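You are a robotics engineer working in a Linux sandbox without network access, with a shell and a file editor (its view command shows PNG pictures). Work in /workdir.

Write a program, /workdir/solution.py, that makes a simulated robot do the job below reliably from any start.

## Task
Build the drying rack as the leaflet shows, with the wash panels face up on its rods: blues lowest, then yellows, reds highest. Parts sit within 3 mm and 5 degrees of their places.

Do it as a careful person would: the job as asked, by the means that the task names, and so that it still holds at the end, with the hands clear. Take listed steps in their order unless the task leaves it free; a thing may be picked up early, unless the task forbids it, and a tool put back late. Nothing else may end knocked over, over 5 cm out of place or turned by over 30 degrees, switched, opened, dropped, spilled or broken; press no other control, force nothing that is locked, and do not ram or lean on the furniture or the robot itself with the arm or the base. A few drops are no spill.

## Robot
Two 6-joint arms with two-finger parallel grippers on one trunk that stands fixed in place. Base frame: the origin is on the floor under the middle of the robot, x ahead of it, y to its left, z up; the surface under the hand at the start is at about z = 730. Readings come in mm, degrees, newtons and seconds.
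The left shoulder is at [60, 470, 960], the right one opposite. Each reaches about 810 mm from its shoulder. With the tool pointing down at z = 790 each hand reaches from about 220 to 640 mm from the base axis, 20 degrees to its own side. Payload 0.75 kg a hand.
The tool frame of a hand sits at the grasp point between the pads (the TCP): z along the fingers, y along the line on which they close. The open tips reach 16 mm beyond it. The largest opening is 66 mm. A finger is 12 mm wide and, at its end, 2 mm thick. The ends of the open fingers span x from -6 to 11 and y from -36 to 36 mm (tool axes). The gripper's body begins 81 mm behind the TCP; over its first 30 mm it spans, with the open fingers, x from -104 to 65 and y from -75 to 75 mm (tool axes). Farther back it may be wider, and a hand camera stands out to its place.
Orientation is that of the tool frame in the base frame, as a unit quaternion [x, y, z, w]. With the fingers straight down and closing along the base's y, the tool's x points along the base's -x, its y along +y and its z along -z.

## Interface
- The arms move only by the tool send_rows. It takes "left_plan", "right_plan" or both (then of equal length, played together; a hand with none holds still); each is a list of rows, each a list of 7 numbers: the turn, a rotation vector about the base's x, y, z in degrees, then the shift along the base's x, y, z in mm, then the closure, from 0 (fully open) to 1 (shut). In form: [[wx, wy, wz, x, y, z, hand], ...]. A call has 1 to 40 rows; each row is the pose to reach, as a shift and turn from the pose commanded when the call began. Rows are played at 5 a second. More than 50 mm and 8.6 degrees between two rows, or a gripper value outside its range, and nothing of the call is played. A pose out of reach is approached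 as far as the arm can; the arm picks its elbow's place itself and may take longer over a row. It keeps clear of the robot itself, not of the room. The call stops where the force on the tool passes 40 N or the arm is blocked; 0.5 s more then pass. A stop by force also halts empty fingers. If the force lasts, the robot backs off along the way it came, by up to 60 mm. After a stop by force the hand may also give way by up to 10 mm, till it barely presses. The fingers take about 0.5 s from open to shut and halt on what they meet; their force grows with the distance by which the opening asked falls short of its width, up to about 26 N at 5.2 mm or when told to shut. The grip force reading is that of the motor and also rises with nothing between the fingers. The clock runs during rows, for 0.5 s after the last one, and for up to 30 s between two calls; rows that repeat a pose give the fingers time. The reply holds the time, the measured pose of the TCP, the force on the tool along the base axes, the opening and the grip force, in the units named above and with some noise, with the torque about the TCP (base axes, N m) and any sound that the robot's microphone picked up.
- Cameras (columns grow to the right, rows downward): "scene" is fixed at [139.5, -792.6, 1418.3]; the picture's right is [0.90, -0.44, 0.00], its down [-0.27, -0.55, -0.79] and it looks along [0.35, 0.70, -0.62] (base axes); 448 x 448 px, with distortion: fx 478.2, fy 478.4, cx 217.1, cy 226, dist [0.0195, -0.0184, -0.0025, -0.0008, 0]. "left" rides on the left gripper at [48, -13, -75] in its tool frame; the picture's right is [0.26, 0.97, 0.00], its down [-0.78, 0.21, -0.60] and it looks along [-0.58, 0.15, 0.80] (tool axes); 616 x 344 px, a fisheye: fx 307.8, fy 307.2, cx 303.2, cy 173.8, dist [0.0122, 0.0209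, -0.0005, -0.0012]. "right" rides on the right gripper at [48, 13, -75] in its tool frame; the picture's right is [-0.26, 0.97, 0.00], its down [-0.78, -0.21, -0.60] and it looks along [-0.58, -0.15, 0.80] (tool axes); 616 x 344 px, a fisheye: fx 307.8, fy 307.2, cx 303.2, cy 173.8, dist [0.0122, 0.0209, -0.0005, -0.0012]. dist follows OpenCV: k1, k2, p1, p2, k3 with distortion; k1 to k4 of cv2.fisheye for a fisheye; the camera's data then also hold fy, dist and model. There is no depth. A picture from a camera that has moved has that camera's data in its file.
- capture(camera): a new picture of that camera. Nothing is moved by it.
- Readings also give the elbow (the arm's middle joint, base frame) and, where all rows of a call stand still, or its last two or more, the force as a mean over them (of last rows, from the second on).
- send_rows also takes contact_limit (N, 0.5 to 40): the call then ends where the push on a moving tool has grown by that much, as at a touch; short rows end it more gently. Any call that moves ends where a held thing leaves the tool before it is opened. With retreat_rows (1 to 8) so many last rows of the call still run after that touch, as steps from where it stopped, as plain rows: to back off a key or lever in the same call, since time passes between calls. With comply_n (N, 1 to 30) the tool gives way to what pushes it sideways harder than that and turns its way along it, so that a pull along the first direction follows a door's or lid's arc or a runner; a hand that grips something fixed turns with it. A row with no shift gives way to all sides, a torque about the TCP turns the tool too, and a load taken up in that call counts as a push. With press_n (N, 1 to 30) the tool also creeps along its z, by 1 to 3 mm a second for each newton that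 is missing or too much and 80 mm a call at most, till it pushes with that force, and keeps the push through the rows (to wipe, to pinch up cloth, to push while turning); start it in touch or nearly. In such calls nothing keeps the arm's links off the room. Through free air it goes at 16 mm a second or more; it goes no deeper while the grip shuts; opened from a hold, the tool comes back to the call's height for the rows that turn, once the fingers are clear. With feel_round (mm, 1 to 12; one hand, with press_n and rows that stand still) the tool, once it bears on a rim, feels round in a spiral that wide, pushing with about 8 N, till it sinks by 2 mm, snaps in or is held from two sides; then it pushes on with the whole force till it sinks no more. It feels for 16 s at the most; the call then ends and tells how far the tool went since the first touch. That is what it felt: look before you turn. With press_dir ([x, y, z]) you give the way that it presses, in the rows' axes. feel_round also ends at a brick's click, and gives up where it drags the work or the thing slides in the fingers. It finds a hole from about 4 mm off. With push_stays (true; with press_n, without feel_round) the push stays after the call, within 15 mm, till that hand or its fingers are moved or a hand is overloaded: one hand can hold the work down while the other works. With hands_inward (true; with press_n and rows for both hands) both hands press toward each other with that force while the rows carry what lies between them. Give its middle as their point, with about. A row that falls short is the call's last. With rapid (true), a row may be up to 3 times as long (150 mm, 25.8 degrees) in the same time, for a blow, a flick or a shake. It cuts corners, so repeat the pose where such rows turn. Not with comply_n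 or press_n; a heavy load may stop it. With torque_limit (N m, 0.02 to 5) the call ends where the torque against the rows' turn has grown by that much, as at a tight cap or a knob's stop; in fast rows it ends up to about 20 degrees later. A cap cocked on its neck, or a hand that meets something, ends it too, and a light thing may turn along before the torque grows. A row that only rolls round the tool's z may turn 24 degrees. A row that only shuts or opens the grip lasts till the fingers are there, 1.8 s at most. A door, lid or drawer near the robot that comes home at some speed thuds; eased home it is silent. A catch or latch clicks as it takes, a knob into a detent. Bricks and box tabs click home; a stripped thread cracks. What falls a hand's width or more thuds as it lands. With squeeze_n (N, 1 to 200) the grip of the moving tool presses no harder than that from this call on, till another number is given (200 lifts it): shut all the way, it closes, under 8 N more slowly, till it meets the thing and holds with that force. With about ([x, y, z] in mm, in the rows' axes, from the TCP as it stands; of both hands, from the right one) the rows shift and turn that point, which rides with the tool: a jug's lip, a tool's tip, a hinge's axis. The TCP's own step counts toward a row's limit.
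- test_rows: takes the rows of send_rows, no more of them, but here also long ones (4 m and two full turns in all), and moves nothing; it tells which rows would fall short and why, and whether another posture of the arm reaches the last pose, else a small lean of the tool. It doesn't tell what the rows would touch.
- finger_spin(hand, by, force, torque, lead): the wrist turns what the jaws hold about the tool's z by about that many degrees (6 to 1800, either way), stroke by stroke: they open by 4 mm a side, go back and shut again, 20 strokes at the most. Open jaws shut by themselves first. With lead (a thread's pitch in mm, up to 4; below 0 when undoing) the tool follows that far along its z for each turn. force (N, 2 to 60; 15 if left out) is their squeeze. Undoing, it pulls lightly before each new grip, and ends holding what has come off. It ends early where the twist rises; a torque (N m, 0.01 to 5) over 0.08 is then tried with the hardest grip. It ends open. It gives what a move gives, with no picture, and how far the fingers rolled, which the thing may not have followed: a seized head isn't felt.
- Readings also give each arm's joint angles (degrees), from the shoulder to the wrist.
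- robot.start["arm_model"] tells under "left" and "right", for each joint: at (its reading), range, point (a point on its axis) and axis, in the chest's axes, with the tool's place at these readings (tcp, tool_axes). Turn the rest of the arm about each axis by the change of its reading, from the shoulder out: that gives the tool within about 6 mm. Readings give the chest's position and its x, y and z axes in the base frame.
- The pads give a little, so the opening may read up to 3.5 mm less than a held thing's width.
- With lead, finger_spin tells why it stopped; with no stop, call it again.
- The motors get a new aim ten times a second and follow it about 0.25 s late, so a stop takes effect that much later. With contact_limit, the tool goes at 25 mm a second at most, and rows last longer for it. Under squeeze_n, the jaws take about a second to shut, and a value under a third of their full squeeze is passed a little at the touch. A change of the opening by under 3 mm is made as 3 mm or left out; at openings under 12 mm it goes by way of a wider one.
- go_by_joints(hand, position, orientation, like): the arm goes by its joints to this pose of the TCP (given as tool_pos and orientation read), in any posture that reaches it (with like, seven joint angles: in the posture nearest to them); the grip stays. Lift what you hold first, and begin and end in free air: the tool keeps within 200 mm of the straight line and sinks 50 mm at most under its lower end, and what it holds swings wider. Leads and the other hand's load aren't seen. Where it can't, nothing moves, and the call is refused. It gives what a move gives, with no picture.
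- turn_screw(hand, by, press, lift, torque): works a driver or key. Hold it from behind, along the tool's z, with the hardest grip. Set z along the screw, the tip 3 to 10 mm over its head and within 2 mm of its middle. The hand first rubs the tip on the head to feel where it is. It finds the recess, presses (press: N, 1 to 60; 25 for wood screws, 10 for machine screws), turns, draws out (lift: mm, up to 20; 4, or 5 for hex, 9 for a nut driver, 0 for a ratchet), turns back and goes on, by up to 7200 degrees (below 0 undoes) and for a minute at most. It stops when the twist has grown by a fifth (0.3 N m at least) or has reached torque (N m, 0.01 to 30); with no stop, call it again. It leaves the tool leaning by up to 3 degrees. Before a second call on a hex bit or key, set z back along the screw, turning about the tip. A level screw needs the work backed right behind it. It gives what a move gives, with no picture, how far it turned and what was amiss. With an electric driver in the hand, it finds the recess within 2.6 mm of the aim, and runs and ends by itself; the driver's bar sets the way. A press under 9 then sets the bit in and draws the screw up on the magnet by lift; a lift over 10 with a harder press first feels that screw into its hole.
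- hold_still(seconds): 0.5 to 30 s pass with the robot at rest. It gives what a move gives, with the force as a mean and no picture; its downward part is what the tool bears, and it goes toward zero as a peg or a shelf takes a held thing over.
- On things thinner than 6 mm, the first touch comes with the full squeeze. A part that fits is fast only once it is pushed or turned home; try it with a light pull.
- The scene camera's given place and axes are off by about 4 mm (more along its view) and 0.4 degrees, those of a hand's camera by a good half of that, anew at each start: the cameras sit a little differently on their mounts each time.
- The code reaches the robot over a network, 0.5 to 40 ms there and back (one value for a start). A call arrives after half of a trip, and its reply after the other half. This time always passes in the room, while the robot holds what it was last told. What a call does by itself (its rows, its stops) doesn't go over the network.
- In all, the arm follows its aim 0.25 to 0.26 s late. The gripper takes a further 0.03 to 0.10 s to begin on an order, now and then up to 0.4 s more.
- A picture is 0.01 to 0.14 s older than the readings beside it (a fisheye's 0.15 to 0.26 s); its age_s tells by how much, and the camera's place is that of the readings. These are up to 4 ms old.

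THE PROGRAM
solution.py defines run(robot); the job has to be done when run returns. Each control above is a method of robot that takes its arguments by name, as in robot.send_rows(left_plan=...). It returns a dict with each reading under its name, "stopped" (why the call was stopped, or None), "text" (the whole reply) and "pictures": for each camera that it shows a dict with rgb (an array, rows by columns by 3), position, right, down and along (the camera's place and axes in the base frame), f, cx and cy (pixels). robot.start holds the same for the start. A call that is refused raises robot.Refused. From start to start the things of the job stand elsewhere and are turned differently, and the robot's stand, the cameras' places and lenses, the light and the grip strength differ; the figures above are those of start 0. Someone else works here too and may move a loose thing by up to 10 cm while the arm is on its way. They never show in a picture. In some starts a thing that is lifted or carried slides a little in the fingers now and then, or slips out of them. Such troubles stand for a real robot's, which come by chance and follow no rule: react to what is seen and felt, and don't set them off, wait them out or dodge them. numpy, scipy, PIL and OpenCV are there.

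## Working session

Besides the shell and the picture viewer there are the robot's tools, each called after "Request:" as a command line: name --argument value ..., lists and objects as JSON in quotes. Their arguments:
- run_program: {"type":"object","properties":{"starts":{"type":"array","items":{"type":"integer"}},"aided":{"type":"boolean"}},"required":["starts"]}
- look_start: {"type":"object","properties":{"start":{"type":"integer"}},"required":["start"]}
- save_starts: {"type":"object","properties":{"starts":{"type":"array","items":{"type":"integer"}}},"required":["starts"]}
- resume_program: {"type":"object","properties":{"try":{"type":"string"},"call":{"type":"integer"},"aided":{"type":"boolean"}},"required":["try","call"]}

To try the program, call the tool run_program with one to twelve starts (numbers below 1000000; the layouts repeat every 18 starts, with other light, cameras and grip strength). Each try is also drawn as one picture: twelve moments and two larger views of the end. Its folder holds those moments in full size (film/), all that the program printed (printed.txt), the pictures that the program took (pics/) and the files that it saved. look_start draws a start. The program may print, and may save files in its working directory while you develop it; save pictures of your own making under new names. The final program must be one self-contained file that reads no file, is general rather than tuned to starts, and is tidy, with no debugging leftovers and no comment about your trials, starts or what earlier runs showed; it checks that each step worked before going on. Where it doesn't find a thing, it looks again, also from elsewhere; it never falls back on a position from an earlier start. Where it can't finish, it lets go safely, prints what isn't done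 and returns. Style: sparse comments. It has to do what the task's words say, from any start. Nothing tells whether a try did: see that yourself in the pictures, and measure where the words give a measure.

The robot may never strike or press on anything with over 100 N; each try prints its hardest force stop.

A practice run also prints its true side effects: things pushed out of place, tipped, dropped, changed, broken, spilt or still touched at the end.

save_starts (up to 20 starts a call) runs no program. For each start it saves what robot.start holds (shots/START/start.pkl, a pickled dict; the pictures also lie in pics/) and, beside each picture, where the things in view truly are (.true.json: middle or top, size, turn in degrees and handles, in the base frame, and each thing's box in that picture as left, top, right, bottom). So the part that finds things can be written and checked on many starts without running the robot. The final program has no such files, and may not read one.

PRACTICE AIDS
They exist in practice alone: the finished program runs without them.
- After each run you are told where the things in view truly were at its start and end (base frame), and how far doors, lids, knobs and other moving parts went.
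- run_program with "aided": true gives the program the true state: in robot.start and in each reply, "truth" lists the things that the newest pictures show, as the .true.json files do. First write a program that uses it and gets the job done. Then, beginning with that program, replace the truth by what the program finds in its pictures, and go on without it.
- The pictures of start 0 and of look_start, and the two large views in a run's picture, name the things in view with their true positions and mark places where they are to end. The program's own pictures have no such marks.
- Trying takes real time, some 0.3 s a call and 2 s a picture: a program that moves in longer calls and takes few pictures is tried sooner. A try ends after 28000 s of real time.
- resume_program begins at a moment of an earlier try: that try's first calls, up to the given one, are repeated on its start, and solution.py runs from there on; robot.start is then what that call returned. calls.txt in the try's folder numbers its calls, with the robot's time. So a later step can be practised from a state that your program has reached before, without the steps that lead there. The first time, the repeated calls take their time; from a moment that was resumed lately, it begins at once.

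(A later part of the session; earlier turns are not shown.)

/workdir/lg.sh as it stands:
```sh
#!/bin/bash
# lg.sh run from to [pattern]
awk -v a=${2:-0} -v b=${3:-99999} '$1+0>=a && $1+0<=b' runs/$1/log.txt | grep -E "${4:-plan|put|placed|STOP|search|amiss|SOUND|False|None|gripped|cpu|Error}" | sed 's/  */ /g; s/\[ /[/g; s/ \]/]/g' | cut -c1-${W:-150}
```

```bash
cd /workdir && cat s/i_build.py
```

```text
# ---------------------------------------------------------------- the job

# Tool poses of the left hand for the first look: x, y, z, yaw, tilt, lean. The right hand mirrors them.
SURVEY = np.array([(340, 140, 970, 0, 0, 0), (420, 120, 930, 0, -18, 0), (430, 150, 930, -60, -5, 0),
                   (400, 70, 910, -10, 20, 15), (330, 170, 920, -90, -15, 0), (300, 60, 920, 20, -20, -15),
                   (320, 280, 920, 0, -22, 0), (480, 260, 920, -10, -20, 0), (400, 280, 920, 65, -5, 0),
                   (460, 440, 920, 0, -18, 0), (310, 460, 930, 10, -10, 10), (480, 430, 920, -75, 10, 0)])
PARK = np.array([300, 330, 970, 0, 0, 0])
# Parts are let go this high above their places: the soft arm would shake the rack if it touched it.
FALL = {SIDE: PEG_HEIGHT + 4.5, CAP: PEG_HEIGHT + 4.5, ROD: NOTCH_DEPTH + 2, PANEL: 4.5}
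# The axes along which nothing guides a part, and where to aim next if it misses the pegs.
LOOSE = {SIDE: np.zeros(3), CAP: np.zeros(3), ROD: Y, PANEL: X + Y}
DITHER = np.array([0 * X, 0 * X, 1.5 * X, -1.5 * X, 3 * X, -3 * X])


def mirrored(arm, row):
    x, y, z, *turn = row * [1, arm.side, 1, arm.side, 1, arm.side]
    return hand_pose((x, y, z), *turn)


class Slot:
    """A place on the rack, in the base's frame."""

    def __init__(self, shape, x, y, z, yaw=0, colour=None, below=None):
        self.shape, self.local, self.colour, self.below = shape, pose((x, y, z), rot(Z * yaw)), colour, below

    def __str__(self):
        x, y, z = self.local[:3, 3]
        where = ('far' if x > 0 else 'near') if self.shape is ROD else 'left' if y > 0 else 'right'
        return f'the {where} {self.colour + " " if self.colour else ""}{self.shape.name}, {z:.0f} mm up'

    def takes(self, part):
        return part.shape is self.shape and part.colour == self.colour

    def miss(self, local):
        """How far a pose in the base's frame is from this place."""
        if self.shape is ROD:
            axis = local[:3, 0] * np.sign(local[1, 0])
            return np.r_[local[:3, 3] - self.local[:3, 3], angle(Y, axis) * unit(np.cross(Y, axis))]
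        return min((gap(T, self.local) for T in local @ symmetries(self.shape)), key=lambda d: norm(d[3:]))

    def fits(self, local, leeway):
        miss = self.miss(local)
        loose = miss[:3] * LOOSE[self.shape]
        return norm(loose) < leeway and norm(miss[:2] - loose[:2]) < 4 and abs(miss[2]) < 2.2 and norm(miss[3:5]) < 2 and abs(miss[5]) < 3.5


def leaflet_steps():
    steps, stacks = [], [None, None]
    for level, colours in enumerate((('ultramarine', 'phthalo'), ('gamboge', 'lemon'), ('scarlet', 'rose'), None)):
        floor = BASE_HEIGHT + level * SIDE_HEIGHT
        stacks = [Slot(SIDE if colours else CAP, 0, y, floor, below=below) for y, below in zip((STACK_Y, -STACK_Y), stacks)]
        steps.append(stacks)
        if colours:
            axis = floor + SIDE_HEIGHT - NOTCH_DEPTH + ROD_RADIUS
            steps.append([Slot(ROD, x, 0, axis, 90) for x in (NOTCH_X, -NOTCH_X)])
            steps.append([Slot(PANEL, 0, y, axis + ROD_RADIUS, colour=c) for y, c in zip((PANEL_Y, -PANEL_Y), colours)])
    return steps


class Stuck(Exception):
    """The job can't go on."""


class Builder:
    def __init__(self, robot):
        self.arms = [Arm(robot, 'left', 1), Arm(robot, 'right', -1)]
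        self.table, self.steps = Table(self.arms), leaflet_steps()
        self.slots = [slot for step in self.steps for slot in step]
        self.move, self.lost = None, []

    # ------------------------------------------------------------ moving

    def outline(self, arm):
        hand = hand_points(round(arm.opening))
        return np.vstack([hand, apply(arm.load.local, arm.load.shape.skin)]) if arm.load else hand

    def above(self, arm, T, margin=Terrain.TRAVEL, points=None):
        """The lowest pose from T upward that keeps this margin."""
        room = self.table.terrain().room(T[None], self.outline(arm) if points is None else points)[0, margin]
        return arm.within_reach(raised(T, max(0, -room)))

    def travel(self, arm, T):
        """Up, across as low as is safe, and down; the other arm makes way first."""
        for other in self.arms:
            if other is not arm and norm(gap(other.meant, mirrored(other, PARK))) > 20:
                self.cross(other, mirrored(other, PARK))
        self.cross(arm, T)

    def cross(self, arm, T):
        start, terrain, points = arm.meant, self.table.terrain(), self.outline(arm)
        for extra in range(0, 200, 10):
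            height = max(start[2, 3], T[2, 3]) + extra
            a, b = (arm.within_reach(raised(P, height - P[2, 3])) for P in (start, T))
            path = arm.arc(arm.joints(a), arm.joints(b), 10)
            if terrain.room(np.array([arm.pose_at(q) for q in path]), points)[:, Terrain.TRAVEL].min() >= 0 or height > 990:
                break
        up = arm.line(start, a, 25) + [arm.joints(a)] if height > start[2, 3] + 3 else []
        down = [path[-1]] + arm.line(b, T, 22) if height > T[2, 3] + 3 else []
        arm.play(up + arm.arc(arm.joints(a), path[-1], 30) + down + [arm.joints(T)] * 2)
        arm.learn()

    # ------------------------------------------------------------ looking

    def survey(self, rows):
        views = []
        for arm in self.arms:
            for row in rows:
                self.travel(arm, self.above(arm, mirrored(arm, row)))
                views.append(self.table.picture(arm))
        return views

    def look_at(self, point, earlier, square_to=None):
        """A picture of this point, from another direction than the earlier views, and square to an axis if one is given."""
        terrain, found, yaws = self.table.terrain(), [], range(-120, 121, 30) if square_to is None else range(-48, 49, 6)
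        seen_from = np.array([view.camera()[:3, 3] - point for view in earlier] or [-Z])
        screens = [thing for thing in self.table.things if thing.holder not in self.arms
                   and not inside(apply(inv(thing.T), point), thing.shape.body, 3).any()]
        for arm in [arm for arm in self.arms if arm.load] or self.arms:
            lens = LENS * [1, arm.side, 1]
            poses = np.array([hand_pose(point, yaw, tilt) @ pose(unit(lens) * far - lens)
                              for yaw, tilt, far in grid(yaws, range(-28, 22, 7), (160, 190, 240, 290))])
            cost = arm.strain(poses) + np.where(terrain.room(poses, self.outline(arm))[:, Terrain.TRAVEL] < 0, np.inf, 0)
            eyes = apply(poses, [lens])[:, 0] - point
            cost += np.maximum(norm(eyes, axis=1), 190 if square_to is None else 0) / 25 + angle(eyes, Z) / 15
            cost += np.maximum(0, 40 - angle(eyes[:, None], seen_from).min(1)) / 3 + norm(poses[:, :3, 3] - arm.T[:3, 3], axis=1) / 200
            cost += 4 * sum(hidden(None, point + X * dx, eyes + point, screens) for dx in (-4, 0, 4))
            cost += 0 if square_to is None else np.abs(angle(eyes, square_to) - 88) / 1.5
            found.append((cost.min(), arm, poses[cost.argmin()]))
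        cost, arm, T = min(found, key=lambda entry: entry[0])
        if not np.isfinite(cost):
            return []
        self.travel(arm, T)
        return [self.look(arm)]

    def look(self, arm):
        view = self.table.picture(arm)
        self.table.align(view)
        log('  look', view.number, arm.name, view.slack, self.table.base.offset[[0, 1, 5]], *['%s%d/%d' % (t.shape.name[0], 100 * s @ c / c.sum(), c.sum()) for t in self.table.things for s, c in [support(t, [view], self.table.things)] if c.sum() > 20])  # dev
        VIEWS.append((view, [(t, t.local, t.holder) for t in self.table.things]))  # dev
        return view

    def take_stock(self):
        table = self.table
        for attempt in range(3):
            views = self.survey(SURVEY + np.array([12, -12, 8, 8, 0, 0]) * attempt)
            if table.calibrate(views):
                break
        else:
            raise Stuck('the base was not found')
        doubtful = table.find_all(views, table.area())
        table.refine(views)
        table.find_leaflet(views)
        for arm in self.arms:
            arm.blur = 1.2
        for _ in range(2):
            for point in doubtful:
                views += self.look_at(point, views[-2:])
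            doubtful = table.find_all(views, table.area())
        table.name_panels(views)
        table.note_stands()

    def search(self, shape, point):
        """Looks for a missing part at this point, then around it, then everywhere; says whether it turned up."""
        table, views, places = self.table, [], [point, point, point]
        log('search', shape.name, point)  # dev
        for turn, radius in enumerate((150, 230, 230, 1000)):
            area = np.clip(point[:2] + [[-radius], [radius]], *table.area())
            for place in places if turn < 3 else []:
                views += self.look_at(place, views)
            views += self.survey(SURVEY) if turn == 3 else []
            if turn == 1:
                for part in self.near(point, loose_only=True):
                    if self.seen(part, views) is False:
                        self.lose(part)
            count = len(table.things)
            places = table.find(shape, views, area, table.rests(shape, area), True)[:2] if views else []
            SEARCHES.append((len(REC), shape, area, list(views), [(t.shape, t.T) for t in table.things[:count]]))  # dev
            for part in table.things[count:]:
                table.name_panels(views)
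                self.inspect(part, [other for other in {*self.near(point), *self.near(part.middle)} if other is not part])
            if len(table.things) > count:
                return True
            places += [point * [1, 1, 0] + Z * MAT_Z + rot(Z * (a + 45 * turn)) @ X * 90 for a in (0, 120, 240)]
        return False

    def near(self, point, loose_only=False):
        """The parts around a point that a falling thing may have hit."""
        exposed = [] if loose_only else self.exposed()
        return [part for part in self.table.things[2:] if (part in exposed or not self.slot_of(part))
                and norm((apply(part.T, part.shape.skin) - point)[:, :2], axis=1).min() < 80]

    def lose(self, part):
        self.table.things.remove(part)
        self.lost.append((part.shape, part.middle))

    def seen(self, part, views):
        """Refits a part if the views bear it out; None if they show too little of it."""
        start, things, offset = part.local, self.table.things, 0
        if part.shape is ROD and part.holder:
            centred = shifted(start, -Y * start[1, 3])
            offset = rod_offset(part.holder.T @ centred, views, [thing for thing in things if thing is not part])
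            fit(part, [start if offset is None else centred @ pose(X * offset)], IN_NOTCH, views, things)
        elif fit(part, [start], RESTING, views, things).min() < 0.65:
            fit(part, [shifted(start, d) for d in grid((0, -4, 4), (0, -4, 4), [0])], RESTING, views, things)
        verdict = True if part.shape is ROD and part.holder and self.table.pinned(part) else borne_out([part], views, things)
        verdict = None if verdict and offset is None else verdict
        log('  seen', part.shape.name, verdict, 100 * support(part, views, things)[0], support(part, views, things)[1], gap(part.local, start), part.local[:3, 3])  # dev
        if not verdict:
            part.local = start
        elif not part.holder:
            self.table.lift_out(part)
        return verdict

    def check_base(self, views):
        """Finds the base again if it has been moved; says whether it was in its place."""
        table, fresh = self.table, []
        if borne_out(table.rack(), views, table.things) is not False:
            return True
        log('base amiss')  # dev
        for turn in range(6):
            fresh += self.look_at(table.base.middle + rot(Z * 72 * turn) @ X * 70 * (turn > 0), fresh)
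            if turn and table.find_base(fresh):
                return False
        raise Stuck('the base was lost')

    def inspect(self, part, neighbours=()):
        """Checks where a part is and that its neighbours have stayed, from more sides while there is doubt."""
        table, views, doubtful = self.table, [], [part, *neighbours]
        for turn in range(3):
            first, earlier = doubtful[0], list(views)
            if first.shape is ROD:
                for outward in (-first.T[:3, 0], first.T[:3, 0]):
                    views += self.look_at(first.middle + outward * 103, earlier, outward)
            else:
                views += self.look_at(first.middle, earlier)
            if not self.check_base(views):
                views = self.look_at(first.middle, [])
            if part.holder:
                table.align_to_rack(views, first)
            verdicts = {other: self.seen(other, views) for other in doubtful}
            doubtful = [other for other, verdict in verdicts.items()
                        if verdict is False or other.holder and not self.slot_of(other) and turn == 0
                        or verdict is None and (other is part or other.shape is ROD and part.shape in (PANEL, ROD))]
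            if not doubtful:
                return
        for other in doubtful:
            if verdicts[other] is False:
                self.lose(other)

    def measure_load(self, move, view):
        """Refits the held part, which may have slid down or swung between the pads."""
        part, things = move.part, self.table.things
        if part.shape is ROD:
            return
        start, down, lever = part.local, unit(-move.arm.T[2, :3] * [1, 0, 1]), part.local[:3, 3] - PADS
        doubt = np.array([np.r_[shift, 0, 0, 0] for shift in (3 * down, 0.4 * np.cross(Y, down), 0.3 * Y)]
                         + [np.r_[np.radians(np.cross(turn, lever)), turn] for turn in (3 * Y, 0.6 * X, 0.6 * Z)])
        shares = fit(part, [move.held], doubt, [view], things, (4, 3, 2))
        if shares[support(part, [view], things)[1] > 12].min(initial=1) < 0.72:
            starts = [pose(PADS + down * drop, rot(Y * pitch)) @ pose(-PADS) @ move.held
                      for drop, pitch in grid((0, 3, 6, 9), (0, -5, 5, -11, 11))]
            shares = fit(part, [part.local, start] + starts, doubt, [view], things, (7, 5, 4, 3, 2))
            if borne_out([part], [view], things) is not True:
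                part.local = start
        log('  in hand', 100 * shares, support(part, [view], self.table.things)[1], gap(move.arm.T @ part.local, move.arm.T @ move.held))  # dev

    # ------------------------------------------------------------ handling

    def pick(self, move):
        arm, part, grasp = move.arm, move.part, move.grasp
        part.local = part.local @ move.symmetry
        self.travel(arm, self.above(arm, raised(part.T @ move.lean @ grasp.pose @ pose(Z * -25), 40)))
        before, view = part.T, self.look(arm)
        if not self.seen(part, [view]):
            self.inspect(part)
            if part not in self.table.things or norm(gap(part.T, before)) > 6:
< truncated lines 278-316 >
...      return True
            lead = np.clip(lead + 0.7 * miss, -4, 4)
            arm.slide(hover, 8)
        return False

    def release(self, arm, opening):
        part, arm.load = arm.load, None
        if part:
            part.set(part.T)
            part.since = self.table.pictures + 1
        arm.grip(opening, 4)
        arm.slide(arm.within_reach(raised(arm.meant, 28)), 8)
        self.cross(arm, self.above(arm, arm.meant, points=hand_points(WIDE)))
        arm.asked = WIDE

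    def destination(self, move):
        """The poses of the tool and of the held part at its next place, and whether that is its slot."""
        for berths in (False, True) if move.slot else (True,):
            cost, T, final = self.plan([move.part], move.slot, berths, move.origin[1]).put(move)
            if cost < (25 if move.direct else 9):
                break
        log('  to', final, cost, T[:3, 3])  # dev
        return (T @ inv(move.part.local), T, final) if np.isfinite(cost) else (*move.origin, False)

    def hover(self, arm, tool, tolerance):
        """Settles at a pose, after a trial a little higher up; says whether the hand came close to it."""
        self.travel(arm, raised(tool, 20))
        arm.settle(raised(tool, 5), 4)
        arm.settle(tool, tolerance)
        return norm(gap(tool, arm.T)[:3]) < 3

    def set_down(self, arm, tool):
        self.hover(arm, self.above(arm, tool, Terrain.SWAY), 1.5)
        arm.slide(self.above(arm, tool, Terrain.TOUCH, hand_points(round(arm.opening) + 8)), 5)

    def drop_onto_pegs(self, move, T):
        """Lets the part fall between barely opened fingers; takes it up again if it has stayed on the pegs."""
        arm, part = move.arm, move.part
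        aloft = raised(part.T, T[2, 3] + PEG_HEIGHT - part.T[2, 3])
        arm.grip(move.grasp.width + 4.5, 4)
        view, before = self.look(arm), part.T
        starts = [T, aloft] + [raised(aloft, -4) @ pose(R=rot(Y * pitch)) for pitch in (-4.5, 4.5)]
        fit(part, [inv(arm.T) @ start for start in starts], (1.5, 1, 1, 1, 1, 1), [view], self.table.things, (7, 5, 4, 3, 2))
        log('  caged', gap(part.T, T), 100 * support(part, [view], self.table.things)[0], support(part, [view], self.table.things)[1])  # dev
        if gap(part.T, T)[2] < 3:
            return True
        stands = part.T
        arm.slide(raised(arm.meant, gap(stands, before)[2]), 3)
        part.local = inv(arm.T) @ stands
        return not self.lift(move)

    def put(self, move):
        """Brings the held part to its slot, or to a berth: on the way, or if it won't go in."""
        arm, part, shape = move.arm, move.part, move.part.shape
        self.measure_load(move, self.look(arm))
        for attempt in range(len(DITHER) + 1):
            move.slot = move.slot if attempt < len(DITHER) else None
            self.travel(arm, self.above(arm, self.destination(move)[0] @ pose(SIGHT * -100)))
            view = self.look(arm)
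            self.measure_load(move, view)
            self.check_base([view])
            tool, T, final = self.destination(move)
            if not final:
                self.set_down(arm, raised(tool, FALL[PANEL] * (T[2, 3] > MAT_Z + SIDE_HEIGHT)))
                break
            # A panel runs on a little the way that tilted fingers point.
            lead = 1.2 * tool[:3, 2] / tool[2, 2] * (X + Y) if shape is PANEL else DITHER[attempt] * (shape is not ROD)
            if not self.hover(arm, shifted(tool, lead + Z * FALL[shape]), 0.65):
                continue
            log('  put', gap(part.T, T))  # dev
            if LOOSE[shape].any() or self.drop_onto_pegs(move, T):
                T = shifted(T, (gap(part.T, T)[:3] - lead) * LOOSE[shape])
                break
        self.release(arm, move.grasp.opening)
        neighbours = self.exposed() if final else []
        part.set(T, self.table.base if final else None)
        part.leeway, part.tries = LEEWAY[shape] - max(0, 0.5 - 0.2 * part.tries), part.tries + final
        self.inspect(part, [other for other in neighbours if other is not part])
        log('  placed', move.slot.miss(inv(self.table.base.T) @ part.T) if final else part.middle)  # dev

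    def push_pose(self, rod, end, narrow):
        """The best cost, arm and pose from which an opening finger brings this end of a rod to its place."""
        target, found = rod.holder.T @ pose(rod.local[:3, 3] * [1, 0, 1] + end * ROD.high[0] * Y), []
        turns = np.array([pose(R=rot(-Y * tilt) @ rot(-X * end * lean) @ DOWN) for tilt, lean in grid(span(-10, 50, 10), span(26, 46, 5))])
        for arm, distance in itertools.product(self.arms, (15, 10, 6)):
            opening = min(round(narrow + 2.3 * (abs(rod.local[1, 3]) + distance)), 56)
            poses = target @ turns @ pose(Z * 1.5 - TIP + end * (opening / 2 + 2) * Y)
            cost = awkwardness(arm, poses @ pose(end * 4 * Y), opening - 8, self.table.terrain(rod)) + 30 / distance
            found.append((cost.min(), arm, poses[cost.argmin()]))
        return min(found, key=lambda entry: entry[0])

    def push_rod(self, rod, slot):
        """Slides a rod back along its notches with the back of an opening finger, which is steadier than the arm."""
        base, narrow = self.table.base, 13
        offset = slot.miss(inv(base.T) @ rod.T)[1]
        rod.set(base.T @ shifted(slot.local, Y * offset), base)
        end = np.sign(offset)
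        cost, arm, T = self.push_pose(rod, end, narrow)
        log('push', str(slot), offset, cost, arm.name)  # dev
        if not np.isfinite(cost) or rod.tries > 8:
            rod.leeway = 2.7
            return False
        hover, arm.asked, rod.tries = self.above(arm, T, Terrain.SWAY, hand_points(narrow)), narrow, rod.tries + 1
        self.travel(arm, self.above(arm, hover, points=hand_points(WIDE)))
        reached = self.reach_down(arm, hover, T, 0.8)
        if reached:
            self.look(arm)
            shut, wide = end * apply(inv(base.T) @ arm.T, TIP - end * np.outer([2, 2 + WIDE / 2], Y))[:, 1] - ROD.high[0] - arm.overrun
            for short in np.arange(int(abs(offset) / 1.4), -1, -1) * 3.2:
                arm.grip(WIDE * shut / (shut - wide) - short, 2)
            log('  pushed', arm.asked, arm.opening, gap(arm.T, T))  # dev
            rod.local = slot.local
        self.release(arm, narrow)
        self.inspect(rod, [part for part in self.exposed() if part.shape in (ROD, PANEL) and part is not rod])
        arm.overrun -= reached * np.clip(0.6 * end * rod.local[1, 3], -1, 1.5)
        log('  rod at', rod.local[1, 3])  # dev
        return True

    def recover(self, arm, move):
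        """After a stop: puts down what is still held, or finds what has fallen and checks what it may have hit."""
        part, table = arm.load, self.table
        if part and arm.opening > move.grasp.width - 5:
            arm.slide(arm.within_reach(raised(arm.T, 30)), 8)
        else:
            self.release(arm, max(arm.opening, 30))
        if move and move.arm.load:
            self.put(move)
        elif part:
            floor = np.median(table.terrain(part).under(apply(part.T, part.shape.skin))[:, 0])
            part.set(raised(part.T, floor + 10 - part.middle[2]))
            self.lose(part)

    # ------------------------------------------------------------ deciding

    def slot_of(self, part):
        local = inv(self.table.base.T) @ part.T
        return next((slot for slot in self.slots if slot.takes(part) and slot.fits(local, part.leeway)), None)

    def filled(self):
        """The parts that sit in their slots, by slot."""
        slots = {self.slot_of(part): part for part in self.table.things[2:] if part.holder not in self.arms}
        return {slot: slots[slot] for slot in self.slots if slot in slots}

    def exposed(self):
        return list(self.filled().values())[-4:]

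    def goal(self, slot):
        below = self.filled().get(slot.below)
        return below.T @ pose(Z * SIDE_HEIGHT) if below else self.table.base.T @ slot.local

    def plan(self, parts, slot, with_berths, start):
        table, shape, berths = self.table, parts[0].shape, []
        terrain = table.terrain(parts[0] if slot and len(parts) == 1 else None)
        if with_berths:
            for R in (UPRIGHT, LYING) if shape is SIDE else (UPRIGHT,):
                berths += table.berths(shape, terrain, bool(slot), R)[::1 if R is UPRIGHT else 2]
            if slot and shape is PANEL:
                berths += table.perches(slot.local[2, 3], terrain)
            berths += [(self.goal(other), 0) for step in self.steps if slot in step and shape is ROD
                       for other in step if other is not slot and other not in self.filled()]
        berths = [(T, penalty) for T, penalty in berths if slot or norm((T - start)[:2, 3]) > 110]
        if not berths and not slot:
            raise Stuck('no free place on the mat')
        return Plan(self.arms, shape, self.goal(slot) if slot else None, berths, terrain)

    def next_move(self, step):
        """The slot to work on and the parts that may go there; a stray part on the rack goes first."""
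        table, filled = self.table, self.filled()
        for slot, part in filled.items():
            part.set(table.base.T @ nudged(slot.local, slot.miss(inv(table.base.T) @ part.T) * [1, 1, 0, 0, 0, 1]), table.base)
            part.leeway = max(part.leeway, LEEWAY[part.shape])
        due = self.slots[:self.slots.index(step[-1]) + 1]
        strays = [part for part in table.things[2:] if table.on_rack(part) and self.slot_of(part) not in due]
        waiting = [slot for slot in step if slot not in filled]
        if strays:
            part = max(strays, key=lambda part: part.middle[2])
            free = [slot for slot in waiting if slot.takes(part) and not any(
                inside(apply(inv(self.goal(slot)) @ other.T, other.shape.skin), slot.shape.body, 2).any()
                for other in strays if other is not part)]
            return min(free, key=lambda slot: norm(self.goal(slot)[:3, 3] - part.middle), default=None), [part]
        slot = waiting[0]
        taken = [filled.get(other) for other in self.slots[:self.slots.index(slot)]]
        return slot, [part for part in table.things[2:] if slot.takes(part) and part not in taken]

    def choose(self, slot, parts, avoid):
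        """The easiest move, if any, that brings one of these parts toward the slot, or with no slot out of the way."""
        parts = [part for part in parts if not self.table.pinned(part)]
        if not parts:
            return None
        for berths in (False, True) if slot else (True,):
            plan = self.plan(parts, slot, berths, parts[0].T)
            # The parts nearest to the rack go first, to leave room around it.
            cost, move = min((plan.pick(part, self.table.terrain(part), avoid) for part in parts),
                             key=lambda entry: entry[0] + min(norm(entry[1].part.middle - self.table.base.middle), 270) / 25)
            if cost < 16:
                break
        move.slot = slot
        log('plan', str(slot), cost, move.direct, move.arm.name, 'from', move.part.middle, 'grasp', gap(move.grasp.pose, pose(R=DOWN)), move.grasp.opening)  # dev
        return move if np.isfinite(cost) else None

    def make_room(self, parts, avoid):
        """A move that clears away something that hems these parts in."""
        movable = [other for other in self.table.things[2:] if not self.slot_of(other)] + self.exposed()[-1:]
        points = np.vstack([apply(part.T, part.shape.skin) for part in parts])
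        distances = {other: norm(apply(other.T, other.shape.skin)[:, None] - points, axis=2).min()
                     for other in movable if other not in parts}
        for other in sorted(distances, key=distances.get)[:3]:
            if distances[other] < 60 and (move := self.choose(None, [other], avoid)):
                return move
        raise Stuck(f'a {parts[0].shape.name} is out of reach')

    def advance(self, step, avoid):
        """Finds what is missing, or else makes one move."""
        if self.lost:
            shape, point = self.lost.pop(0)
            if len(self.table.parts(shape)) < PARTS[shape]:
                self.search(shape, point)
            return
        for rod, slot in itertools.product(self.table.parts(ROD), self.slots):
            slid = slot.takes(rod) and slot not in self.filled() and slot.fits(inv(self.table.base.T) @ rod.T, 12)
            if slid and (self.push_rod(rod, slot) or slot in self.filled()):
                return
        slot, parts = self.next_move(step)
        if not parts:
            if not self.search(slot.shape, self.table.base.middle):
                raise Stuck(f'a {slot.shape.name} was not found')
            return
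        move = self.move = self.choose(slot, parts, avoid) or self.make_room(parts, avoid)
        avoid.append((move.arm, move.grasp))
        if self.pick(move):
            self.put(move)
            if norm(move.part.T[:3, 3] - move.origin[1][:3, 3]) > 8:
                avoid.clear()

    def build(self):
        self.take_stock()
        rounds, avoid, stopped, unchecked = {}, [], None, [step for step in self.steps if step[0].shape is ROD]
        while (step := next((step for step in self.steps if not self.filled().keys() >= set(step)), None)) or unchecked:
            current = (step or unchecked[0])[0]
            rounds[current] = rounds.get(current, 0) + 1
            if rounds[current] > 30:
                raise Stuck('the parts would not sit')
            try:
                if stopped:
                    self.recover(stopped, self.move)
                    stopped = None
                elif step:
                    self.advance(step, avoid)
                else:
                    # The rods slide easily, so they are measured once more at the end.
                    first, *others = [self.filled()[slot] for slot in unchecked.pop(0)]
                    self.inspect(first, others)
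            except Halted as halt:
                stopped = halt.arm

    def finish(self):
        """Puts back what is still held, and takes the hands away."""
        for arm in self.arms:
            for attempt in range(3):
                try:
                    if arm.load and arm.opening > 3:
                        self.set_down(arm, self.move.origin[0])
                    if arm.load:
                        self.release(arm, self.move.grasp.opening)
                    self.cross(arm, mirrored(arm, PARK))
                    break
                except Halted:
                    continue


def run(robot):
    builder = Builder(robot)
    try:
        builder.build()
    except (Stuck, Halted, robot.Refused) as reason:
        filled = builder.filled() if builder.table.base else {}
        print(f'Stopped: {reason}. Not in place:', '; '.join(str(slot) for slot in builder.slots if slot not in filled))
    builder.finish()
```

```bash
cd /workdir && python sm.py 024 59 65 2>&1 | cut -c1-1500; W=140 ./lg.sh 024_start59 640 1250 | head -70
```

```text
start59 lS<0.7,-0.3 rS<* rS>0.4,-0.2 fR>0.1,-1.5 nR>-0.1,0.0 lP>-1.1,1.2 rP>-0.4,-0.2 lS<0.7,-0.2 rS<* rS>0.4,-0.2 DROP@315 search@318 fR<-0.1,-0.7 nR<-0.2,-0.7 lP>* lP>0.6,-1.1 rP>0.8,0.5 lS<0.6,0.1 rS<* rS>0.7,-0.2 DROP@528 search@531 fR<0.1,-0.5 nR<-0.0,0.3 X>* X>* X<* X>* rP>1.1,1.0 DROP@727 search@730 lS<0.7,0.2 rS>0.9,-0.5 fR>-0.1,0.0 nR>0.1,-0.3 lP>3.2,0.7 lP>-0.3,-0.1 rP>0.4,-0.0 lC<0.5,-0.2 search@954 search@999 lC<*x6 lC<*x2 DROP@1257 search@1260 DROP@1277 search@1280 lC<-1.5,2.2 search@1324 search@1406 amiss@1423 push3.0>0.2 push-4.0 amiss@1492>10.5 push10.5>2.5 push2.5>-2.0 search@1561 search@1599 X>* X>* X>* X>* X<* rP>1.0,-0.0 push-3.8>-3.0 push-3.0>-3.0 push-3.0 amiss@1918>0.7 push4.8>-0.7 push5.0>0.8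 rP>-0.5,0.8 lP>0.9,-0.7 lS<0.3,-0.1 rS<* rS>0.3,-0.8 fR>-0.0,0.5 nR>-0.1,1.0 search@2165 Stopped: a panel was not found. Not in place: the left scarl
start65 lS<0.1,-0.4 rS<* rS>0.8,-1.2x2 amiss@164 fR<0.0,1.0 nR<0.1,-0.2 lP>-0.3,-1.0 rP>0.0,-0.7 lS<1.0,-0.0 rS<* rS>0.8,-0.9 fR<-0.3,-1.5 nR<0.1,-1.2 lP>* lP>1.5,-1.2 rP>0.2,0.6 lS<0.4,-0.2 rS<* rS>1.0,-0.6 fR<0.0,-1.2 nR<-0.1,-0.8 lP>1.4,-0.6 rP>0.7,-0.0 DROP@642 search@645 lC<*x3 search@744 DROP@762 search@765 lC<*x6 lC<*x6 lC<*x6 DROP@1065 search@1068 DROP@1090 search@1093 lC<*x6 DROP@1232 search@1235 lC>* lC<2.2,-0.2 X<* lP<-0.4,-0.3 push4.8>0.5 push4.3>0.3 lP<-0.0,0.1 rP>-1.3,-0.1 lC<0.5,0.4 rC<* amiss@1567 rC>*x6 rC>*x6 amiss@1762 Stopped: the base was lost. Not in place: the right cap, 126
651 placed [342.9 -48.2 753.5]
651 plan None 7.8 False left from [509. 39.8 849.6] grasp [-14. 0. 35.1 0. -22. 0.] 38
660 gripped 15.0 [-0. -1.9 -1.1 0.1 0.1 -0.3]
662 to False 0.6 [544.4 207.7 742.]
664 to False 1.7 [553.9 148. 742.]
674 placed [551.9 149.3 760.]
674 plan None 5.4 False right from [506.7 -138.9 849.5] grasp [1.4 0. 35. 0. -12. 0.] 38
681 gripped 15.0 [1.1 -0.9 0.1 0.2 -0.3 -0.]
683 to False 1.9 [449.7 -316.8 742.]
685 to False 0.9 [509.8 -305.4 742.]
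694 placed [508.2 -304.9 760.]
694 plan the right lemon panel, 88 mm up 7.8 True right from [498.3 -83.3 832.4] grasp [-1. 0. 11.9 0. -22. 0.] 66.0
702 gripped 51.0 [0.8 -0.6 0.9 0.3 0.1 0.1]
713 put [0.2 0.6 4.8 -0. -0. 0.2]
718 placed [1.1 1. -0. 0.1 0.1 -0.1]
718 plan the left side, 90 mm up 7.5 True left from [551.9 149.3 760.] grasp [-14. 0. 35.1 0. -22. 0.] 38
726 gripped 15.0 [0.1 -0.4 1.6 0.1 -0.1 -0.1]
727 STOPPED stopped in row 5 (left hand): the held thing left the tool; the commanded pose is now the measured one
730 search side [552. 149.3 752.]
738 plan the left side, 90 mm up 7.9 True left from [548.7 151.4 760.1] grasp [-0. 0. 35.1 0. -22. 0.] 38
744 gripped 15.0 [-0.5 -1.1 -0.4 -0.3 -0. 0.1]
751 put [0.3 0. 16.1 -0.2 0.1 -0.1]
758 seen rod None [120.3 93.3] [21. 25.] [-0. -0. 0. 0. 0. 0.] [-28.6 0.5 83.5]
758 placed [0.7 0.2 -0.3 -0.1 0.1 0.2]
758 plan the right side, 90 mm up 5.2 True right from [508.2 -304.9 760.] grasp [1.4 0. 35. 0. -12. 0.] 38
766 gripped 15.0 [1.7 1.2 1.3 0. 0.1 -0.1]
777 put [-0.2 0.3 14.1 -0.2 -0.1 -0.]
784 placed [0.9 -0.5 -0.1 0.1 -0.1 -0.3]
784 plan the far rod, 120 mm up 7.0 True right from [342.9 -48.2 753.5] grasp [0.9 0. 10.4 0. -12. 0.] 28
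792 gripped 8.7 [-0.3 1.9 0. 0. -0.1 0.1]
803 put [-0.7 0.3 13.7 -0.2 -0.3 0.2]
811 placed [-0.1 0. -0. -0. 0. -0.]
811 plan the near rod, 120 mm up 6.1 True right from [302.5 -48. 753.4] grasp [0.9 0. 10.4 0. -12. 0.] 28
819 gripped 8.7 [0.7 0.5 -0.7 0.3 0. -0.2]
829 put [0.6 -0.3 11.2 -0.3 0.1 0.4]
837 placed [0.1 -0.3 0. 0. -0. 0.]
837 plan the left scarlet panel, 124 mm up 15.5 True right from [515.2 -418.6 753.5] grasp [-15. 0. 11.9 0. -22. 0.] 66.0
852 gripped 51.0 [-2.2 -0.5 0.2 -0.2 0.4 -0.1]
864 put [-0.9 0.6 6.1 0.1 0.1 0.]
869 seen rod None [105.6 129.3] [57. 10.] [0.1 -0. -0. -0. 0. -0.] [-27.8 -0.3 119.5]
871 placed [3.2 0.7 0.7 0.3 0.4 1.2]
871 plan the left scarlet panel, 124 mm up 12.8 True right from [509.9 -13. 868.9] grasp [-2.8 0. 11.6 0. -32. 0.] 66.0
878 gripped 51.0 [0.9 -0.8 -2. 0.1 0.3 -0.2]
886 put [-0.9 -0.3 6.7 0.2 -0.1 0.1]
891 seen rod None [126.1 115.9] [58. 10.] [0.1 -0. 0. -0. -0. -0.] [-27.5 -0.7 119.5]
896 placed [-0.3 -0.1 0.2 0.2 0.1 0.6]
896 plan the right rose panel, 124 mm up 8.1 True right from [365.1 -248. 753.5] grasp [0.9 0. 11.9 0. -12. 0.] 66.0
904 gripped 51.0 [1. -0.4 1. 0.2 0.1 -0.4]
912 put [-0.2 0. 3. 0.1 -0.2 0.2]
917 placed [0.4 -0. 0.4 0.2 0.1 0.]
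917 plan the left cap, 126 mm up 11.2 True left from [391.5 33.5 751.] grasp [-39. 0. 20.9 0. -12. 0.] 38
931 gripped 15.0 [1. 0. 1.2 0.1 -0.3 0.2]
943 put [-0.7 -0.3 14.6 -0. 0.2 -0.1]
950 seen cap False [50. 46.2] [96. 24.] [-0.2 0.6 -0.2 -0.1 0.1 0.2] [0.3 90.4 125.3]
952 seen cap False [47.5 33.3] [181. 28.] [0.2 0.7 -0.1 0. -0.1 0.4] [0.7 90.5 125.4]
954 seen cap False [43.1 33.3] [244. 28.] [-4.2 0.5 0.4 -0.1 -0. 0.2] [-3.6 90.2 125.9]
954 placed [0.5 -0.2 -0. -0. 0. -0.1]
954 search cap [507.3 40.2 876.8]
963 seen cap False [47.2 25.] [87. 10.] [-3.2 -4.4 0. 0. 0. -0.2] [442.2 -59.5 800.8]
963 seen rod None [121.8 58.4] [24. 8.] [-0. -0. -0. -0. 0. -0.] [28.2 0.7 119.5]
963 seen rod None [121.3 133.5] [23. 6.] [0. -0. -0. -0. -0. -0.] [-27.4 -0.3 119.5]
965 seen cap False [46.9 41.7] [111. 10.] [-3.4 4.3 0.2 0. -0. -0.3] [442. -50.8 801.]
967 seen cap False [48.6 37.5] [138. 14.] [5.1 -3.6 -0.2 0. 0. 1.5] [450.5 -58.7 800.6]
975 found cap [53.6 59.6] 46.5 [454.2 -51.5 798.] [0. 0. -90.] False
975 found cap [44.8 49.2] 45.7 [442.4 -54.6 819.] [-0. -0. -90.5] False
975 found cap [49.1 50.] 36.1 [454.3 -31.7 840.5] [14.3 -12.5 -89.1] False
975 found cap [44. 60.4] 21.7 [332.7 -4.8 752.2] [-1.4 -1.6 7.4] False
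975 found cap [29.6 51.9] 42.3 [451. -52.8 840.] [0. -0. 87.6] False
975 found cap [45.8 42.9] 29.0 [442.3 -17.1 823.5] [-4.2 -2.2 88.7] False
975 found cap [40.3 40.] 41.6 [439.8 -52.9 858.] [0. 0. -90.1] False
```

View /workdir/runs/024_start59/film.png

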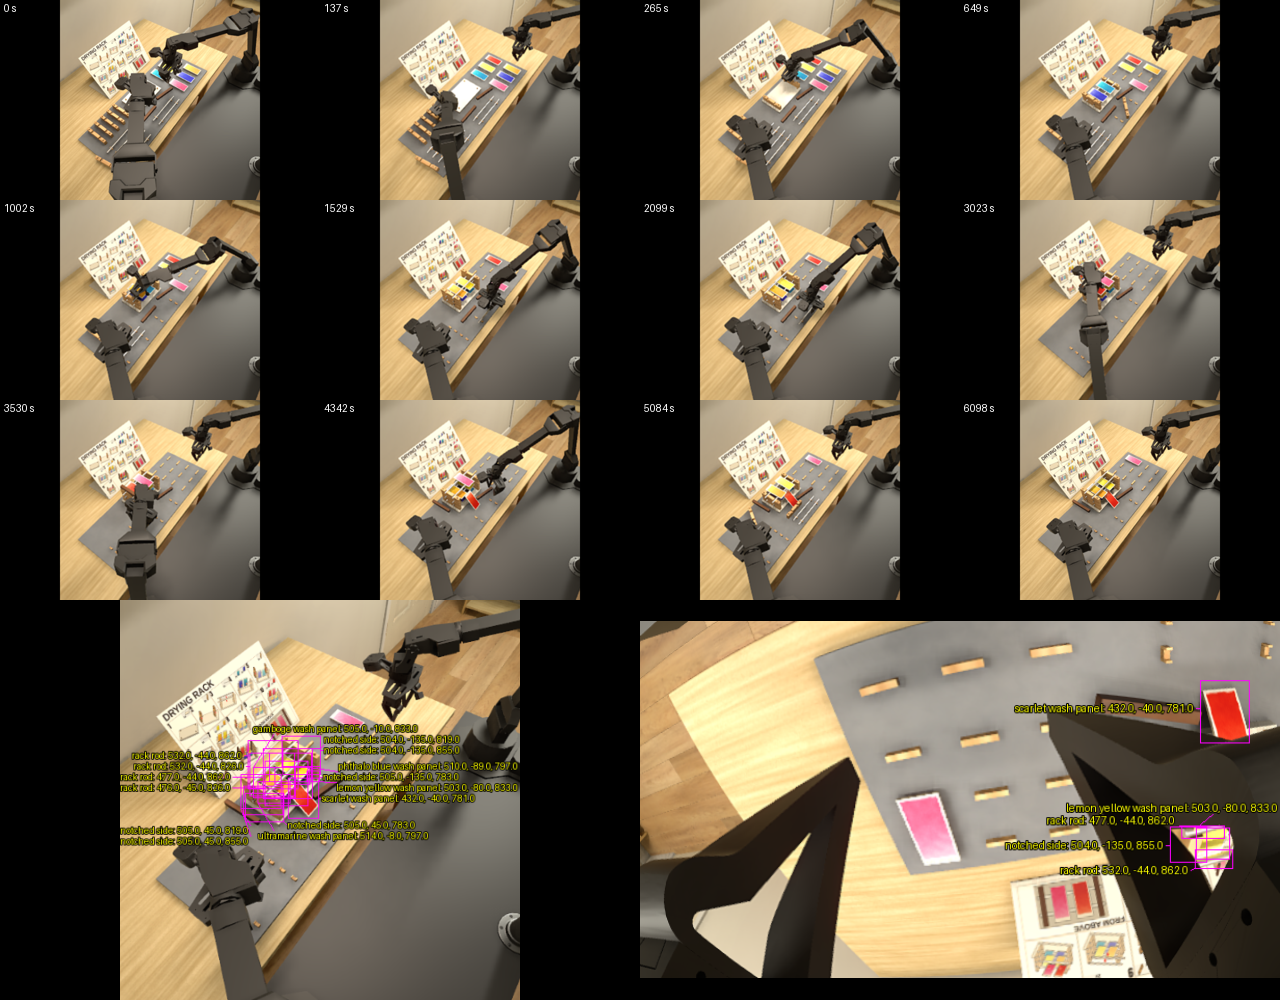

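```bash
cd /workdir && cat pic.py; W=170 ./lg.sh 024_start59 917 956 "." | head -40; python pic.py 024_start59 2 1 931 936 945 950 952 954
```

```text
# pic.py RUN cols scale call call ... : pictures taken at (or last before) these calls, turned upright
import pickle,sys,glob,os,cv2,numpy as np
d='runs/'+sys.argv[1];st,rec=pickle.load(open(d+'/rec.pkl','rb'));cols=int(sys.argv[2]);s=float(sys.argv[3])
P=[f for f in sorted(glob.glob(d+'/pics/*.png'),key=lambda f:int(os.path.basename(f).split('_')[0])) if not os.path.basename(f).startswith('000')]
ims=[]
for c in map(int,sys.argv[4:]):
    j=sum(r[0]=='capture' for r in rec[:c])-1;im=cv2.imread(P[j])[::-1,::-1];im=cv2.resize((255*(im/255.)**.85).astype(np.uint8),None,fx=s,fy=s,interpolation=cv2.INTER_AREA)
    cv2.putText(im,str(c),(3,14),0,.5,(0,255,0),1);ims.append(im)
ims+=[ims[0]*0]*(-len(ims)%cols);cv2.imwrite('v/a.png',np.vstack([np.hstack(ims[i:i+cols]) for i in range(0,len(ims),cols)]))
917 look 204 right [-0.1 -0.2 -0.2 0.1 0. -0.] [-0.5 0.3 -0.] m96/45 b75/52 p49/96 p75/160 p96/138 p54/89 s61/79 s65/22 s44/23 c93/58 r91/35 r102/57 r119/29 r94/29 r83/59
917 seen panel True [86.2 90.5] [121. 40.] [0.4 -0.1 0.4 0.2 0.1 0.] [0.4 -36. 124.9]
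917 seen side True [67.9 80.] [51. 28.] [-0.1 0.2 -0.1 0.1 0. -0.1] [1.1 -90.5 89.4]
917 seen rod True [124. 102.6] [30. 32.] [0.1 -0.5 -0. -0. 0. -0.] [28.2 0.7 119.5]
917 seen rod True [125. 65.9] [34. 24.] [0.2 0.5 0. -0. -0. 0.] [-27.4 0.3 119.5]
917 seen panel True [97.4 88.9] [113. 25.] [-0.1 0.2 0.1 0.2 0.1 -0.1] [-0.4 36.1 124.6]
917 placed [0.4 -0. 0.4 0.2 0.1 0.]
917 plan the left cap, 126 mm up 11.2 True left from [391.5 33.5 751.] grasp [-39. 0. 20.9 0. -12. 0.] 38
920 look 205 left [0.1 -0.4 -0.7 -0.4 0.3 0.] [0.3 -0.5 0.2] m92/73 b78/157 p86/78 p78/104 p60/61 p74/55 p82/60 p76/85 s92/48 s86/88 s86/47 s85/37 s86/46 c96/120 c96/103 
920 seen cap True [98.9 83.3] [93. 10.] [-0. 0.6 -0.1 0.1 -0. -0.] [391.5 34.1 741.9]
922 settle [1.8 -0.8 0.6 0.1 -0.1 -0.]
923 settle [-1.1 -1.1 -2.1 0. 0.1 -0.2]
924 settle [-0.8 1.6 -1.1 -0.1 0.2 0.3]
925 settle [0.4 0.9 -0. 0. -0.1 -0.]
926 down [0.1 -3.2 -0.8 0. 0.1 -0.4]
928 settle [-1.5 -0.9 0.2 0.2 0.1 -0.2]
929 settle [0.6 0.1 0.3 -0.1 0.1 0.1]
930 down [1.3 0. 0.7 -0.2 -0.4 0.3]
931 gripped 15.0 [1. 0. 1.2 0.1 -0.3 0.2]
933 look 206 left [-0.5 -0.2 0.6 -0.2 0.3 0.] [-0.1 0.6 0.1] b90/86 s85/23 s92/23 c97/110 c39/50
933 in hand [48.5 27.3] [30. 20.] [0. 0. 0. 0. 0. 0.]
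933 to True 3.3 [507.6 41. 867.8]
935 look 207 left [0.1 0.1 0.3 -0.1 0.1 0.1] [0.2 -0.3 0.] m95/40 b76/78 p88/82 p82/69 p64/28 p67/81 p87/62 p61/82 s84/72 s86/42 s90/36 s53/26 s87/44 c35/50 r101/23 r126/
935 in hand [63.6 27.3] [30. 20.] [0. 0. 0. 0. 0. 0.]
935 to True 3.4 [507.8 40.7 867.8]
937 settle [4.4 -3.1 3.5 0. 0. 0.1]
938 settle [-0.5 1.9 2.4 -0.1 -0.3 0.3]
939 settle [-0.8 0.9 -2. 0. 0. -0.1]
940 settle [0.6 0.5 1.1 -0.1 0. -0.2]
941 settle [1.4 -0.2 0.4 0. 0. 0.2]
942 settle [-1.9 -0.1 0.1 -0.1 0.1 -0.1]
943 settle [0.6 0.3 -0.2 0. -0.2 0.1]
943 put [-0.7 -0.3 14.6 -0. 0.2 -0.1]
945 look 208 left [-0.2 0.1 -0.6 -0. 0.1 0.1] [-0.1 0.5 0.3] m93/24 p66/78 p37/79 p45/31 p65/35 s92/22 s60/36 c24/114 s65/86
945 caged [-0.5 0. -0.8 -0. 1.5 0.4] [45.8 50.] [94. 24.]
950 look 209 left [-0. 0.1 -0. -0.2 0.2 0.1] [-0.1 -0.5 -0.2] m95/39 b78/130 p83/48 p67/60 p64/148 p93/61 p77/66 s79/78 s88/29 s63/68 c96/120 c37/120 r60/28 r107/34 r97/2
950 seen cap False [50. 46.2] [96. 24.] [-0.2 0.6 -0.2 -0.1 0.1 0.2] [0.3 90.4 125.3]
950 seen rod True [119.4 109.3] [10. 24.] [0.1 -0.5 0. 0. 0. -0.] [-27.4 -0.3 119.5]
950 seen panel True [78. 82.4] [116. 32.] [0. -0.9 0.1 -0.1 0. 0.] [-0.4 35.2 124.6]
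950 seen panel True [78.9 42.3] [36. 24.] [-0.1 -0.5 0. -0. -0. 0.3] [0.4 -36.6 124.5]
```

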